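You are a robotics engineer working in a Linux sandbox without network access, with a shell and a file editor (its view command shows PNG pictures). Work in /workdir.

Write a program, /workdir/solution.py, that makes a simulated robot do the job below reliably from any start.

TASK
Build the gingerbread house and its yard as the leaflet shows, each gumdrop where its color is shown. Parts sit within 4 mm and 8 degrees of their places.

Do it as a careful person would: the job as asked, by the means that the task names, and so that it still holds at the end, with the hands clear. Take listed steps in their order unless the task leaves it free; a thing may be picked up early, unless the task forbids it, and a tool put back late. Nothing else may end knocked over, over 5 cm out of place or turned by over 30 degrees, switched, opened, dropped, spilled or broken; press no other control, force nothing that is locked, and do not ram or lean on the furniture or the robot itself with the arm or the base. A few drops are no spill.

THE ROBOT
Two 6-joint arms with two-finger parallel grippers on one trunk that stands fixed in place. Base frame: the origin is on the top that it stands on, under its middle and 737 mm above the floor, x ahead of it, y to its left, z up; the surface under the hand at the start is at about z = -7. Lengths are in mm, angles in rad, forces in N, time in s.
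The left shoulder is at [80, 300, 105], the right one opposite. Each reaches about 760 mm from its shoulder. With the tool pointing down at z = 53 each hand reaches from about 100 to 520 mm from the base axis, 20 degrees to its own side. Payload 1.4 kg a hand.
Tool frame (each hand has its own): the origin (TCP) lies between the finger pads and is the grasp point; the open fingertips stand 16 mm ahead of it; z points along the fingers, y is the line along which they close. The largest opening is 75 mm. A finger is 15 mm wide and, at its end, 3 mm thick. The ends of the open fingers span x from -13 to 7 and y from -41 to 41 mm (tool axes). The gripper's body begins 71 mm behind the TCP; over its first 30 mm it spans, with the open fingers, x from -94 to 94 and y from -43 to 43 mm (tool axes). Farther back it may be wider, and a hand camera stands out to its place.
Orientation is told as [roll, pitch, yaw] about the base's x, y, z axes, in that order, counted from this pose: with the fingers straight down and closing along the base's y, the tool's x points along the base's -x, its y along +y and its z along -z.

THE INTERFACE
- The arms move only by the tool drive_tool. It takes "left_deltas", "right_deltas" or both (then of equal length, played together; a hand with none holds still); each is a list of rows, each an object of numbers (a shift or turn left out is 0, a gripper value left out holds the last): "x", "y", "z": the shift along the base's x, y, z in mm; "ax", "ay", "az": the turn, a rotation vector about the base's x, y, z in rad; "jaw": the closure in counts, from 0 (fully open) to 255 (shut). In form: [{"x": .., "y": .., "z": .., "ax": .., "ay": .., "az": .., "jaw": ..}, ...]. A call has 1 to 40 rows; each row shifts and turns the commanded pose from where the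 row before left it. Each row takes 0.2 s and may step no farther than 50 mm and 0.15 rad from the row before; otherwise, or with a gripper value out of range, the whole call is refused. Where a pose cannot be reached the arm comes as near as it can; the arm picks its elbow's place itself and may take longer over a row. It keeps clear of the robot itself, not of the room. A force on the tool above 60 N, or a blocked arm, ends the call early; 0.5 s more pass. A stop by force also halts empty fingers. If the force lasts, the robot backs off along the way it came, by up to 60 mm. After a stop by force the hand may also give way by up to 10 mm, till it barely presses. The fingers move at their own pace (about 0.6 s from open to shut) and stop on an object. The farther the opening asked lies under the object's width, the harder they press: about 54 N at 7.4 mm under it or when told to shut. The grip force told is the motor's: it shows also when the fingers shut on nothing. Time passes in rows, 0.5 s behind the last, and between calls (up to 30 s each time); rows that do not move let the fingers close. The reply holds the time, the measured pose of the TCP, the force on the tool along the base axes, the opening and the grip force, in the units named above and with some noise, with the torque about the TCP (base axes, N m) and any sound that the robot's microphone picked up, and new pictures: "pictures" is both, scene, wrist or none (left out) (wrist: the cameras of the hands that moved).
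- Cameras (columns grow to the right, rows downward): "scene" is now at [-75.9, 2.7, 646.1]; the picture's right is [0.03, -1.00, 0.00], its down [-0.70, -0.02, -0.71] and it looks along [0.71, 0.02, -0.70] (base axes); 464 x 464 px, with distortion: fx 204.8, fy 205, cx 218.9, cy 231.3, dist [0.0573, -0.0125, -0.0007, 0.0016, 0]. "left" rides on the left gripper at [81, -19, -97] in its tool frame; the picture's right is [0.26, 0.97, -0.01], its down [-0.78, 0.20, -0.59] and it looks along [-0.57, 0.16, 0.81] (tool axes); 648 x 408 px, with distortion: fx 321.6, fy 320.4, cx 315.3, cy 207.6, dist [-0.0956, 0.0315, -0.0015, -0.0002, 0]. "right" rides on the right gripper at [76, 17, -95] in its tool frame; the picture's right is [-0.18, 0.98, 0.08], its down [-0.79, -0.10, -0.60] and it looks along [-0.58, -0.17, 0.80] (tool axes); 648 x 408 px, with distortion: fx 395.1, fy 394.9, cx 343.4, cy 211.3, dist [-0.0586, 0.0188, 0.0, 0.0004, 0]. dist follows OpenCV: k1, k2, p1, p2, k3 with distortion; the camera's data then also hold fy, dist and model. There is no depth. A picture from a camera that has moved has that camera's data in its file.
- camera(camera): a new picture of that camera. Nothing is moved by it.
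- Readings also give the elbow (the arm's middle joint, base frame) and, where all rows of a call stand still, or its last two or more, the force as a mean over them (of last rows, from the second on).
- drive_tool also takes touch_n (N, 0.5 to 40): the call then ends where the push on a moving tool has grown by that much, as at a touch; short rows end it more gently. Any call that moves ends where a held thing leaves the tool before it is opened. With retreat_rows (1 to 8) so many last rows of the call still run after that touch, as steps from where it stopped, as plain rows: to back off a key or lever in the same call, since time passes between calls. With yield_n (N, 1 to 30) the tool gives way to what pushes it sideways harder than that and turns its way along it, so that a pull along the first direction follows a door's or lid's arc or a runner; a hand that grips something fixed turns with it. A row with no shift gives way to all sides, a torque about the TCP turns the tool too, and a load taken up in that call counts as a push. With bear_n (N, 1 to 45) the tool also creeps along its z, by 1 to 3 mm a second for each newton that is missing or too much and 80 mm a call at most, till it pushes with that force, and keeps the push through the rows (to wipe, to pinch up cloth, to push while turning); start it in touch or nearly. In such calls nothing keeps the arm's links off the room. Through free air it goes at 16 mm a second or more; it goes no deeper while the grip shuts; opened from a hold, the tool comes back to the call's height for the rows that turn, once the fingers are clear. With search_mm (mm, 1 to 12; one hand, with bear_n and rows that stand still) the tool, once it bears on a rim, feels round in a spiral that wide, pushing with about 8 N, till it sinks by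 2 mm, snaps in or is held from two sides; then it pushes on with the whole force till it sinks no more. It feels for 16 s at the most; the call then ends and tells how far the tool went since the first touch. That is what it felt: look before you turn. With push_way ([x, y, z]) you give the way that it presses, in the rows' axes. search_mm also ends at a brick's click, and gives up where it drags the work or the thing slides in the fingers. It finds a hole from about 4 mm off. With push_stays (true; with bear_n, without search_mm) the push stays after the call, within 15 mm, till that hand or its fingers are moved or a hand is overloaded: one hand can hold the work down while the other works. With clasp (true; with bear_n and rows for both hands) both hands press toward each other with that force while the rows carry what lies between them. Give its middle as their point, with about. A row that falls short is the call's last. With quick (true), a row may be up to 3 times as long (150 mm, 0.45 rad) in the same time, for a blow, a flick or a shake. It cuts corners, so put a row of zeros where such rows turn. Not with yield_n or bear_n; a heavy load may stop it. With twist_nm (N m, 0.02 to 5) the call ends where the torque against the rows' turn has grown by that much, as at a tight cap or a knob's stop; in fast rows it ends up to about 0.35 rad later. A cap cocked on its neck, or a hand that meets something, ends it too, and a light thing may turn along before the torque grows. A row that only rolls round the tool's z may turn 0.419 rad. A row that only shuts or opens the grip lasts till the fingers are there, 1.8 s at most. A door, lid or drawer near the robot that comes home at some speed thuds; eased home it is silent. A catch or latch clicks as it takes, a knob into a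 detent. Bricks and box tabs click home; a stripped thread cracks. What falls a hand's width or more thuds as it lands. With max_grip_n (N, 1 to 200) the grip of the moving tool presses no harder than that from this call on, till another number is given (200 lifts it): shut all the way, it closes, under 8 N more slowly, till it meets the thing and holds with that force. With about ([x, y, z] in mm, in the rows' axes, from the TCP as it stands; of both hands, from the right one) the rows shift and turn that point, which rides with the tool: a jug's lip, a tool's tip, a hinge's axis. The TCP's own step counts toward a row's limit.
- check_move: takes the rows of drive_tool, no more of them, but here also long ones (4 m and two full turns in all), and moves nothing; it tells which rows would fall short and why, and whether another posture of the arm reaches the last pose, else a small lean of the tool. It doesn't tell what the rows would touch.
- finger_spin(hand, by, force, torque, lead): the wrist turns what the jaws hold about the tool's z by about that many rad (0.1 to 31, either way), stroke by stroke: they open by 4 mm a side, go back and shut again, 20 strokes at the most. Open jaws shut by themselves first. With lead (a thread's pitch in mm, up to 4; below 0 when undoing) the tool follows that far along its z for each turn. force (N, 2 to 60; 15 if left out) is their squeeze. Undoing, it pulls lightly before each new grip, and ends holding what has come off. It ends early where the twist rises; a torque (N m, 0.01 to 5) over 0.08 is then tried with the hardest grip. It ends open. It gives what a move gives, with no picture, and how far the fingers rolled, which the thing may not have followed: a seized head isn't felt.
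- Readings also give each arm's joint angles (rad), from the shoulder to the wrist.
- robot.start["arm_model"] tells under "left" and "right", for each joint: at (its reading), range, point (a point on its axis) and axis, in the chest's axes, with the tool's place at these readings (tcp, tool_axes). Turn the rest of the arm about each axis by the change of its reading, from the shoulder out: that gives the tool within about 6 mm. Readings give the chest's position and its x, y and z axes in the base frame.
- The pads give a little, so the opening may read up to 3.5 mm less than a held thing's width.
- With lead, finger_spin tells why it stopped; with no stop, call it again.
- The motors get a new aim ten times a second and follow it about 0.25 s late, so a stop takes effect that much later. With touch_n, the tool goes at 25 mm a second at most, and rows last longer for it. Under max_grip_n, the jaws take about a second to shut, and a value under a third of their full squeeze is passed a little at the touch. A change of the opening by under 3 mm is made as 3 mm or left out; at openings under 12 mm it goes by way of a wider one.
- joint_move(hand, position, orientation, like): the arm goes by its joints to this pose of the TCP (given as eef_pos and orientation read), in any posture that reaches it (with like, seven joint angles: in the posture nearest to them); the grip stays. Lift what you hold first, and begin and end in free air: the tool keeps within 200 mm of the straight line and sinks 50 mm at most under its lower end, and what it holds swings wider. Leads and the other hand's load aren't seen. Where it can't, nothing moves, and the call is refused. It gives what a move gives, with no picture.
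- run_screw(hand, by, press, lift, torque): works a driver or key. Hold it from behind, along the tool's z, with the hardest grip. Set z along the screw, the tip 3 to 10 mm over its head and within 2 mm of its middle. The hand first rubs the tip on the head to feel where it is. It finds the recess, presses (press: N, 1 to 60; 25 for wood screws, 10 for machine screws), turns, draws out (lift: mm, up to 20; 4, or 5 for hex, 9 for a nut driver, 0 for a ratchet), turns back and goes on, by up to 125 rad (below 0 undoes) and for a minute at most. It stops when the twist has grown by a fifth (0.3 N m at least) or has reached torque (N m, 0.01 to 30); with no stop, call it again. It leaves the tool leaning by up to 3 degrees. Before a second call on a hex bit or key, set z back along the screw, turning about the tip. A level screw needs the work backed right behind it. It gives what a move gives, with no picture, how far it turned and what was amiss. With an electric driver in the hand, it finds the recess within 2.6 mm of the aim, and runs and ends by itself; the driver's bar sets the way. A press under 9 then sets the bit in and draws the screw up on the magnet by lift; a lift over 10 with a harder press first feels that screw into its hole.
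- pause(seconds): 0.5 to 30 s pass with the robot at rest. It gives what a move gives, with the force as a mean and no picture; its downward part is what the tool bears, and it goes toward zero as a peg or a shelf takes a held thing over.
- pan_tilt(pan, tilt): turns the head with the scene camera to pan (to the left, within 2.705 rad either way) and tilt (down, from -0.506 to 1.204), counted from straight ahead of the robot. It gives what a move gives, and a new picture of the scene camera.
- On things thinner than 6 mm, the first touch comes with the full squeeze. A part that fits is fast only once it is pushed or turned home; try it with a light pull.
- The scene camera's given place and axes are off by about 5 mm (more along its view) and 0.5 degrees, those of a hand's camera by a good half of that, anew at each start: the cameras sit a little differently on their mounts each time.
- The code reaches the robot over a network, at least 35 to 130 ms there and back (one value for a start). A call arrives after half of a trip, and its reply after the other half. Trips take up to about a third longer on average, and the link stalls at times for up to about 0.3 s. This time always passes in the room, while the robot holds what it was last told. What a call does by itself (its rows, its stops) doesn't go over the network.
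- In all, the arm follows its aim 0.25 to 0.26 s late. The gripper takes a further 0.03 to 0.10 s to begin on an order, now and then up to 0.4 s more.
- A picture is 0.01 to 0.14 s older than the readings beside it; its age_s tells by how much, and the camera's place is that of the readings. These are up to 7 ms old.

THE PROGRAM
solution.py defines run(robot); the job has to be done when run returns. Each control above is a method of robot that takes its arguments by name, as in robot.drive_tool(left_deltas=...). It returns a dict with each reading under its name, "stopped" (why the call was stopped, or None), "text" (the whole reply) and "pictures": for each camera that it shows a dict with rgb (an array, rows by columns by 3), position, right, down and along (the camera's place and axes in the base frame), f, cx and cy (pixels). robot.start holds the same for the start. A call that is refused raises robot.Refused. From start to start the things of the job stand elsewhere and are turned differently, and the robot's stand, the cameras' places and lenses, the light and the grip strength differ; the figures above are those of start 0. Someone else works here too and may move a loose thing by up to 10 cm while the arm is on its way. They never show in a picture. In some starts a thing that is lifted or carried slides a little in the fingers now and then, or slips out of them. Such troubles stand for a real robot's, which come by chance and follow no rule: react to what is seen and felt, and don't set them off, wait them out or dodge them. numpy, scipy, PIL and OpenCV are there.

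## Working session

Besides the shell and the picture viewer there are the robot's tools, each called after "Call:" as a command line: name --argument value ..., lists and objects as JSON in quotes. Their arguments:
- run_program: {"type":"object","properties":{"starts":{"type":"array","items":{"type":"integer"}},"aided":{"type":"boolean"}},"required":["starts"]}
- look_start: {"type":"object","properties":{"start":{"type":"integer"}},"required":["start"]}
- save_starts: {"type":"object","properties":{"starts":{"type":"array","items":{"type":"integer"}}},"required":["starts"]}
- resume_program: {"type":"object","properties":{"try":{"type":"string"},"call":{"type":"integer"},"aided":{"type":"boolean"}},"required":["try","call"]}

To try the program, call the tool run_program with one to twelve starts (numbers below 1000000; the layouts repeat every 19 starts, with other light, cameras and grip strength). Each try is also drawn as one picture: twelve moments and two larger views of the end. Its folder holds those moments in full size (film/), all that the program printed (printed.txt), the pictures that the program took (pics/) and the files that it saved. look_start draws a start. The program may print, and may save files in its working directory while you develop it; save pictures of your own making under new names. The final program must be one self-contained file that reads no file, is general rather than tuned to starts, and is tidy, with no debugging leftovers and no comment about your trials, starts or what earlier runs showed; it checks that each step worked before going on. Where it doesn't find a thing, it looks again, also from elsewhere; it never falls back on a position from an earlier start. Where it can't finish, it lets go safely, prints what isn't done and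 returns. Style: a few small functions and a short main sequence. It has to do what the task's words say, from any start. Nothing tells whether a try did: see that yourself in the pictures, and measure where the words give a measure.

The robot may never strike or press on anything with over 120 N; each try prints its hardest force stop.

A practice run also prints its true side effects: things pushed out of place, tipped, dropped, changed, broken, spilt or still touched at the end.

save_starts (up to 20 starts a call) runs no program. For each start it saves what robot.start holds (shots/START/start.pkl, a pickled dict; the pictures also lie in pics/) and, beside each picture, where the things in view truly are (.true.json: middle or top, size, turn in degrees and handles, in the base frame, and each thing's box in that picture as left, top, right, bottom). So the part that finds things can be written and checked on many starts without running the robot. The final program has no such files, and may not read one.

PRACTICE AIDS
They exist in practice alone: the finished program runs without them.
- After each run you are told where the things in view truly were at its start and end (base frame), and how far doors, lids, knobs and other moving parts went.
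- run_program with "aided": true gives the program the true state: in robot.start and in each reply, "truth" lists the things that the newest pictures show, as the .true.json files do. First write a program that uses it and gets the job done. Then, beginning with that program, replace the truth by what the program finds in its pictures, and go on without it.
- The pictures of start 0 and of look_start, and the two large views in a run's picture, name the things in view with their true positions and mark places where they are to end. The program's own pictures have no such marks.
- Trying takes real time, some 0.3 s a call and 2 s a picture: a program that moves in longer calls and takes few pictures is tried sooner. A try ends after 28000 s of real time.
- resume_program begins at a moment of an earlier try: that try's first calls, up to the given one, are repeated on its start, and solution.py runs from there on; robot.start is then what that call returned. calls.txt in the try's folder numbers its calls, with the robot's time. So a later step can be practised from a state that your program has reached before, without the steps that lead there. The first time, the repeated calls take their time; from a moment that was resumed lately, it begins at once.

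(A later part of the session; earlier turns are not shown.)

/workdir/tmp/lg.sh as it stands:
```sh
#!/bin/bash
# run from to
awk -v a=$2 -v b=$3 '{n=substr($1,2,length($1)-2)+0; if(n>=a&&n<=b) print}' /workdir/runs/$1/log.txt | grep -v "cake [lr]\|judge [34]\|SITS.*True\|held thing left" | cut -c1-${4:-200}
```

Call:
run_program --starts '[212,216,217,218,220,222]'

```text
start 212: the program ran to its end; ended at 2025 s after 1033 calls; force stops 0; side effects: none; picture: runs/053_start212/film.png
truly, at the start (base frame, mm): gingerbread gable middle [369.0, 129.0, 59.0], turned 74.0 degrees; gingerbread wall middle [257.0, 138.0, 36.0], turned 85.0 degrees; gingerbread fence middle [407.0, 273.0, 20.0], turned 86.0 degrees; gingerbread tree middle [250.0, 285.0, 39.0], turned 99.0 degrees; gingerbread roof middle [219.0, -345.0, 22.0], turned 84.0 degrees; gingerbread gable middle [464.0, 121.0, 59.0], turned 85.0 degrees; gingerbread wall middle [326.0, 132.0, 36.0], turned 85.0 degrees; gingerbread fence middle [451.0, 272.0, 20.0], turned 97.0 degrees; gingerbread tree middle [314.0, 253.0, 39.0], turned 97.0 degrees; gingerbread roof middle [297.0, -351.0, 22.0], turned 86.0 degrees; chocolate ridge middle [383.0, -327.0, 17.0], turned 74.0 degrees; wafer chimney middle [161.0, -491.0, 25.0], turned 3.0 degrees; red gumdrop middle [158.0, -461.0, 13.0], turned -49.0 degrees; purple gumdrop middle [420.0, -482.0, 13.0], turned -32.0 degrees; pastry work board middle [336.0, -107.0, 4.0], turned -95.0 degrees; iced cake board middle [301.0, -104.0, 12.0], turned -95.0 degrees
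truly, at the end (base frame, mm): gingerbread gable middle [373.0, -110.0, 67.0], turned 85.0 degrees; gingerbread wall middle [335.0, -67.0, 44.0], turned -5.0 degrees; gingerbread fence middle [217.0, -15.0, 27.0], turned -95.0 degrees; gingerbread tree middle [322.0, -210.0, 47.0], turned 85.0 degrees; gingerbread roof middle [326.0, -146.0, 97.0], turned 175.0 degrees; gingerbread gable middle [290.0, -103.0, 67.0], turned 86.0 degrees; gingerbread wall middle [328.0, -146.0, 44.0], turned -5.0 degrees; gingerbread fence middle [204.0, -177.0, 27.0], turned 85.0 degrees; gingerbread tree middle [339.0, -4.0, 47.0], turned 85.0 degrees; gingerbread roof middle [334.0, -66.0, 97.0], turned 175.0 degrees; chocolate ridge middle [330.0, -107.0, 115.0], turned -5.0 degrees; wafer chimney middle [330.0, -108.0, 129.0], turned 85.0 degrees; red gumdrop middle [254.0, -80.0, 21.0], turned 66.0 degrees; green gumdrop middle [250.0, -120.0, 21.0], turned 83.0 degrees; yellow gumdrop middle [215.0, -76.0, 21.0], turned -87.0 degrees; purple gumdrop middle [212.0, -117.0, 21.0], turned 139.0 degrees
[1033] The house and its yard are built.

start 216: the program ran to its end; ended at 2112 s after 1148 calls; force stops 0; side effects: none; picture: runs/053_start216/film.png
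truly, at the start (base frame, mm): gingerbread gable middle [388.0, 158.0, 63.0], turned 85.0 degrees; gingerbread wall middle [285.0, 166.0, 41.0], turned 81.0 degrees; gingerbread fence middle [390.0, 306.0, 25.0], turned 100.0 degrees; gingerbread tree middle [262.0, 339.0, 44.0], turned 87.0 degrees; gingerbread roof middle [254.0, -271.0, 27.0], turned 89.0 degrees; gingerbread gable middle [491.0, 160.0, 63.0], turned 95.0 degrees; gingerbread wall middle [320.0, 169.0, 41.0], turned 90.0 degrees; gingerbread fence middle [459.0, 310.0, 25.0], turned 73.0 degrees; gingerbread tree middle [344.0, 309.0, 44.0], turned 87.0 degrees; gingerbread roof middle [344.0, -294.0, 27.0], turned 91.0 degrees; chocolate ridge middle [431.0, -284.0, 22.0], turned 82.0 degrees; wafer chimney middle [188.0, -329.0, 30.0], turned 130.0 degrees; red gumdrop middle [480.0, -445.0, 18.0], turned -43.0 degrees; yellow gumdrop middle [402.0, -467.0, 18.0], turned -4.0 degrees; purple gumdrop middle [361.0, -379.0, 18.0], turned 143.0 degrees; marzipan pumpkin middle [294.0, -407.0, 22.0], turned 162.0 degrees
truly, at the end (base frame, mm): gingerbread gable middle [388.0, -67.0, 71.0], turned 86.0 degrees; gingerbread wall middle [350.0, -25.0, 49.0], turned -3.0 degrees; gingerbread fence middle [232.0, 23.0, 33.0], turned 87.0 degrees; gingerbread tree middle [341.0, -165.0, 52.0], turned 86.0 degrees; gingerbread roof middle [351.0, -25.0, 101.0], turned 177.0 degrees; gingerbread gable middle [306.0, -62.0, 71.0], turned 86.0 degrees; gingerbread wall middle [344.0, -103.0, 49.0], turned -3.0 degrees; gingerbread fence middle [223.0, -136.0, 33.0], turned -94.0 degrees; gingerbread tree middle [353.0, 37.0, 52.0], turned -93.0 degrees; gingerbread roof middle [344.0, -104.0,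 101.0], turned 177.0 degrees; chocolate ridge middle [348.0, -63.0, 119.0], turned 176.0 degrees; wafer chimney middle [349.0, -62.0, 133.0], turned -105.0 degrees; red gumdrop middle [270.0, -39.0, 26.0], turned -93.0 degrees; green gumdrop middle [268.0, -79.0, 26.0], turned 103.0 degrees; yellow gumdrop middle [233.0, -37.0, 26.0], turned -154.0 degrees; purple gumdrop middle [230.0, -77.0, 26.0], turned 42.0 degrees
[428] Trying again: the fingers missed the ridge.
[1148] The house and its yard are built.

start 217: the program ran to its end; ended at 1814 s after 995 calls; force stops 0; side effects: none; picture: runs/053_start217/film.png
truly, at the start (base frame, mm): gingerbread gable middle [356.0, 233.0, 61.0], turned 91.0 degrees; gingerbread wall middle [220.0, 232.0, 39.0], turned 91.0 degrees; gingerbread fence middle [341.0, 352.0, 23.0], turned 94.0 degrees; gingerbread roof middle [241.0, -235.0, 25.0], turned 103.0 degrees; gingerbread gable middle [424.0, 234.0, 61.0], turned 91.0 degrees; gingerbread wall middle [288.0, 233.0, 39.0], turned -90.0 degrees; gingerbread fence middle [437.0, 360.0, 23.0], turned 89.0 degrees; gingerbread tree middle [268.0, 390.0, 42.0], turned 86.0 degrees; gingerbread roof middle [325.0, -217.0, 25.0], turned 88.0 degrees; chocolate ridge middle [395.0, -211.0, 20.0], turned 101.0 degrees; red gumdrop middle [414.0, -374.0, 16.0], turned -27.0 degrees; green gumdrop middle [466.0, -234.0, 16.0], turned -44.0 degrees; yellow gumdrop middle [478.0, -385.0, 16.0], turned 123.0 degrees; purple gumdrop middle [318.0, -410.0, 16.0], turned -164.0 degrees; pastry work board middle [320.0, 0.0, 8.0], turned -89.0 degrees; gingerbread house leaflet middle [593.0, 27.0, 127.0], turned -89.0 degrees
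truly, at the end (base frame, mm): gingerbread gable middle [356.0, 0.0, 69.0], turned 90.0 degrees; gingerbread wall middle [315.0, 39.0, 47.0], turned -179.0 degrees; gingerbread fence middle [196.0, 78.0, 30.0], turned 91.0 degrees; gingerbread tree middle [316.0, -101.0, 50.0], turned -90.0 degrees; gingerbread roof middle [316.0, -39.0, 98.0], turned 0.0 degrees; gingerbread gable middle [274.0, 0.0, 69.0], turned 90.0 degrees; gingerbread wall middle [315.0, -39.0, 47.0], turned 1.0 degrees; gingerbread fence middle [197.0, -81.0, 30.0], turned -89.0 degrees; gingerbread tree middle [314.0, 101.0, 50.0], turned -89.0 degrees; gingerbread roof middle [315.0, 40.0, 98.0], turned -180.0 degrees; chocolate ridge middle [315.0, 1.0, 116.0], turned 1.0 degrees; wafer chimney middle [316.0, 1.0, 130.0], turned 58.0 degrees; red gumdrop middle [236.0, 17.0, 24.0], turned -137.0 degrees; green gumdrop middle [237.0, -21.0, 24.0], turned -9.0 degrees; yellow gumdrop middle [199.0, 18.0, 24.0], turned 120.0 degrees; purple gumdrop middle [200.0, -21.0, 24.0], turned -84.0 degrees
[995] The house and its yard are built.

start 218: the program ran to its end; ended at 2055 s after 1057 calls; force stops 0; side effects: none; picture: runs/053_start218/film.png
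truly, at the start (base frame, mm): gingerbread gable middle [450.0, 278.0, 60.0], turned 84.0 degrees; gingerbread wall middle [329.0, 284.0, 39.0], turned 83.0 degrees; gingerbread fence middle [484.0, 406.0, 22.0], turned 99.0 degrees; gingerbread tree middle [354.0, 423.0, 42.0], turned 70.0 degrees; gingerbread roof middle [275.0, -144.0, 25.0], turned 89.0 degrees; gingerbread gable middle [516.0, 271.0, 60.0], turned 84.0 degrees; gingerbread wall middle [363.0, 290.0, 39.0], turned 85.0 degrees; gingerbread fence middle [531.0, 403.0, 22.0], turned 84.0 degrees; gingerbread tree middle [397.0, 409.0, 42.0], turned 80.0 degrees; gingerbread roof middle [360.0, -151.0, 25.0], turned 73.0 degrees; chocolate ridge middle [446.0, -163.0, 20.0], turned -124.0 degrees; wafer chimney middle [365.0, -251.0, 28.0], turned 99.0 degrees; red gumdrop middle [515.0, -151.0, 16.0], turned -157.0 degrees; green gumdrop middle [196.0, -72.0, 3.0], turned -90.0 degrees; yellow gumdrop middle [427.0, -353.0, 16.0], turned 66.0 degrees; purple gumdrop middle [484.0, -273.0, 16.0], turned -121.0 degrees
truly, at the end (base frame, mm): gingerbread gable middle [422.0, 52.0, 68.0], turned -96.0 degrees; gingerbread wall middle [378.0, 18.0, 46.0], turned -6.0 degrees; gingerbread fence middle [276.0, 147.0, 30.0], turned 84.0 degrees; gingerbread tree middle [371.0, -42.0, 49.0], turned -96.0 degrees; gingerbread roof middle [379.0, 17.0, 97.0], turned -6.0 degrees; gingerbread gable middle [342.0, 60.0, 68.0], turned -96.0 degrees; gingerbread wall middle [386.0, 94.0, 46.0], turned -6.0 degrees; gingerbread fence middle [259.0, -9.0, 30.0], turned -96.0 degrees; gingerbread tree middle [393.0, 154.0, 49.0], turned -96.0 degrees; gingerbread roof middle [388.0, 94.0, 97.0], turned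 174.0 degrees; chocolate ridge middle [383.0, 56.0, 114.0], turned 173.0 degrees; wafer chimney middle [384.0, 57.0, 128.0], turned 169.0 degrees; red gumdrop middle [308.0, 83.0, 24.0], turned 109.0 degrees; green gumdrop middle [304.0, 46.0, 24.0], turned -128.0 degrees; yellow gumdrop middle [273.0, 86.0, 24.0], turned 157.0 degrees; purple gumdrop middle [269.0, 49.0, 24.0], turned 141.0 degrees
[1057] The house and its yard are built.

start 220: the program ran to its end; ended at 2013 s after 1113 calls; force stops 0; side effects: none; picture: runs/053_start220/film.png
truly, at the start (base frame, mm): gingerbread gable middle [424.0, 262.0, 55.0], turned 79.0 degrees; gingerbread wall middle [276.0, 281.0, 33.0], turned 86.0 degrees; gingerbread fence middle [419.0, 405.0, 17.0], turned 84.0 degrees; gingerbread tree middle [266.0, 402.0, 36.0], turned -105.0 degrees; gingerbread roof middle [243.0, -171.0, 19.0], turned -95.0 degrees; gingerbread gable middle [488.0, 248.0, 55.0], turned 85.0 degrees; gingerbread wall middle [355.0, 266.0, 33.0], turned 86.0 degrees; gingerbread fence middle [498.0, 374.0, 17.0], turned 71.0 degrees; gingerbread tree middle [332.0, 396.0, 36.0], turned 101.0 degrees; gingerbread roof middle [334.0, -169.0, 19.0], turned -82.0 degrees; chocolate ridge middle [415.0, -174.0, 15.0], turned 124.0 degrees; wafer chimney middle [500.0, -99.0, 22.0], turned -4.0 degrees; red gumdrop middle [180.0, -17.0, -1.0], turned -77.0 degrees; green gumdrop middle [499.0, -61.0, 11.0], turned 163.0 degrees; yellow gumdrop middle [460.0, -306.0, 11.0], turned 4.0 degrees; purple gumdrop middle [358.0, -288.0, 11.0], turned 128.0 degrees
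truly, at the end (base frame, mm): gingerbread gable middle [390.0, 43.0, 62.0], turned -94.0 degrees; gingerbread wall middle [352.0, 84.0, 41.0], turned 176.0 degrees; gingerbread fence middle [240.0, 134.0, 25.0], turned 86.0 degrees; gingerbread tree middle [342.0, -54.0, 44.0], turned -94.0 degrees; gingerbread roof middle [348.0, 8.0, 91.0], turned -4.0 degrees; gingerbread gable middle [310.0, 49.0, 62.0], turned 86.0 degrees; gingerbread fence middle [228.0, -24.0, 25.0], turned -94.0 degrees; gingerbread tree middle [357.0, 145.0, 44.0], turned -94.0 degrees; gingerbread roof middle [353.0, 85.0, 91.0], turned -4.0 degrees; chocolate ridge middle [350.0, 46.0, 109.0], turned 176.0 degrees; wafer chimney middle [351.0, 46.0, 123.0], turned 35.0 degrees; red gumdrop middle [275.0, 71.0, 19.0], turned -71.0 degrees; yellow gumdrop middle [238.0, 74.0, 19.0], turned -103.0 degrees; purple gumdrop middle [236.0, 35.0, 19.0], turned 23.0 degrees; marzipan pumpkin middle [273.0, -26.0, 22.0], turned -109.0 degrees; iced cake board middle [321.0, 48.0, 9.0], turned -94.0 degrees
[1113] The house and its yard are built.

start 222: the program ran to its end; ended at 2856 s after 1592 calls; force stops 0; side effects: none; picture: runs/053_start222/film.png
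truly, at the start (base frame, mm): gingerbread gable middle [352.0, 226.0, 61.0], turned 87.0 degrees; gingerbread wall middle [241.0, 229.0, 40.0], turned 101.0 degrees; gingerbread fence middle [358.0, 357.0, 24.0], turned 87.0 degrees; gingerbread tree middle [247.0, 365.0, 43.0], turned 92.0 degrees; gingerbread roof middle [211.0, -210.0, 27.0], turned 97.0 degrees; gingerbread gable middle [397.0, 212.0, 61.0], turned 105.0 degrees; gingerbread wall middle [302.0, 226.0, 40.0], turned 83.0 degrees; gingerbread fence middle [445.0, 347.0, 24.0], turned 103.0 degrees; gingerbread tree middle [293.0, 360.0, 43.0], turned 92.0 degrees; gingerbread roof middle [291.0, -228.0, 27.0], turned 96.0 degrees; chocolate ridge middle [369.0, -219.0, 22.0], turned -93.0 degrees; red gumdrop middle [401.0, -300.0, 18.0], turned 47.0 degrees; green gumdrop middle [359.0, -306.0, 18.0], turned -16.0 degrees; yellow gumdrop middle [354.0, -360.0, 18.0], turned 67.0 degrees; purple gumdrop middle [157.0, -228.0, 18.0], turned -77.0 degrees; gingerbread house leaflet middle [580.0, 31.0, 124.0], turned -95.0 degrees
truly, at the end (base frame, mm): gingerbread gable middle [261.0, 6.0, 69.0], turned 87.0 degrees; gingerbread wall middle [298.0, -33.0, 48.0], turned -3.0 degrees; gingerbread fence middle [190.0, 85.0, 32.0], turned 87.0 degrees; gingerbread tree middle [295.0, -93.0, 50.0], turned -93.0 degrees; gingerbread roof middle [302.0, 42.0, 97.0], turned 177.0 degrees; gingerbread gable middle [339.0, 2.0, 69.0], turned 87.0 degrees; gingerbread wall middle [302.0, 41.0, 48.0], turned -3.0 degrees; gingerbread fence middle [182.0, -67.0, 32.0], turned -92.0 degrees; gingerbread tree middle [304.0, 102.0, 50.0], turned -93.0 degrees; gingerbread roof middle [298.0, -34.0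, 97.0], turned 177.0 degrees; chocolate ridge middle [301.0, 5.0, 114.0], turned 177.0 degrees; wafer chimney middle [301.0, 5.0, 128.0], turned -163.0 degrees; red gumdrop middle [226.0, 27.0, 26.0], turned -47.0 degrees; yellow gumdrop middle [190.0, 28.0, 26.0], turned -98.0 degrees; purple gumdrop middle [188.0, -9.0, 26.0], turned 96.0 degrees; marzipan pumpkin middle [226.0, -69.0, 29.0], turned -28.0 degrees
[202] Trying again: the wall slipped out of the fingers.
[304] Trying again: the left hand doesn't get to its place.
[521] Trying again: the wall doesn't go into its place.
[1304] Trying again: the pumpkin slipped out of the fingers.
[1592] The house and its yard are built.
```

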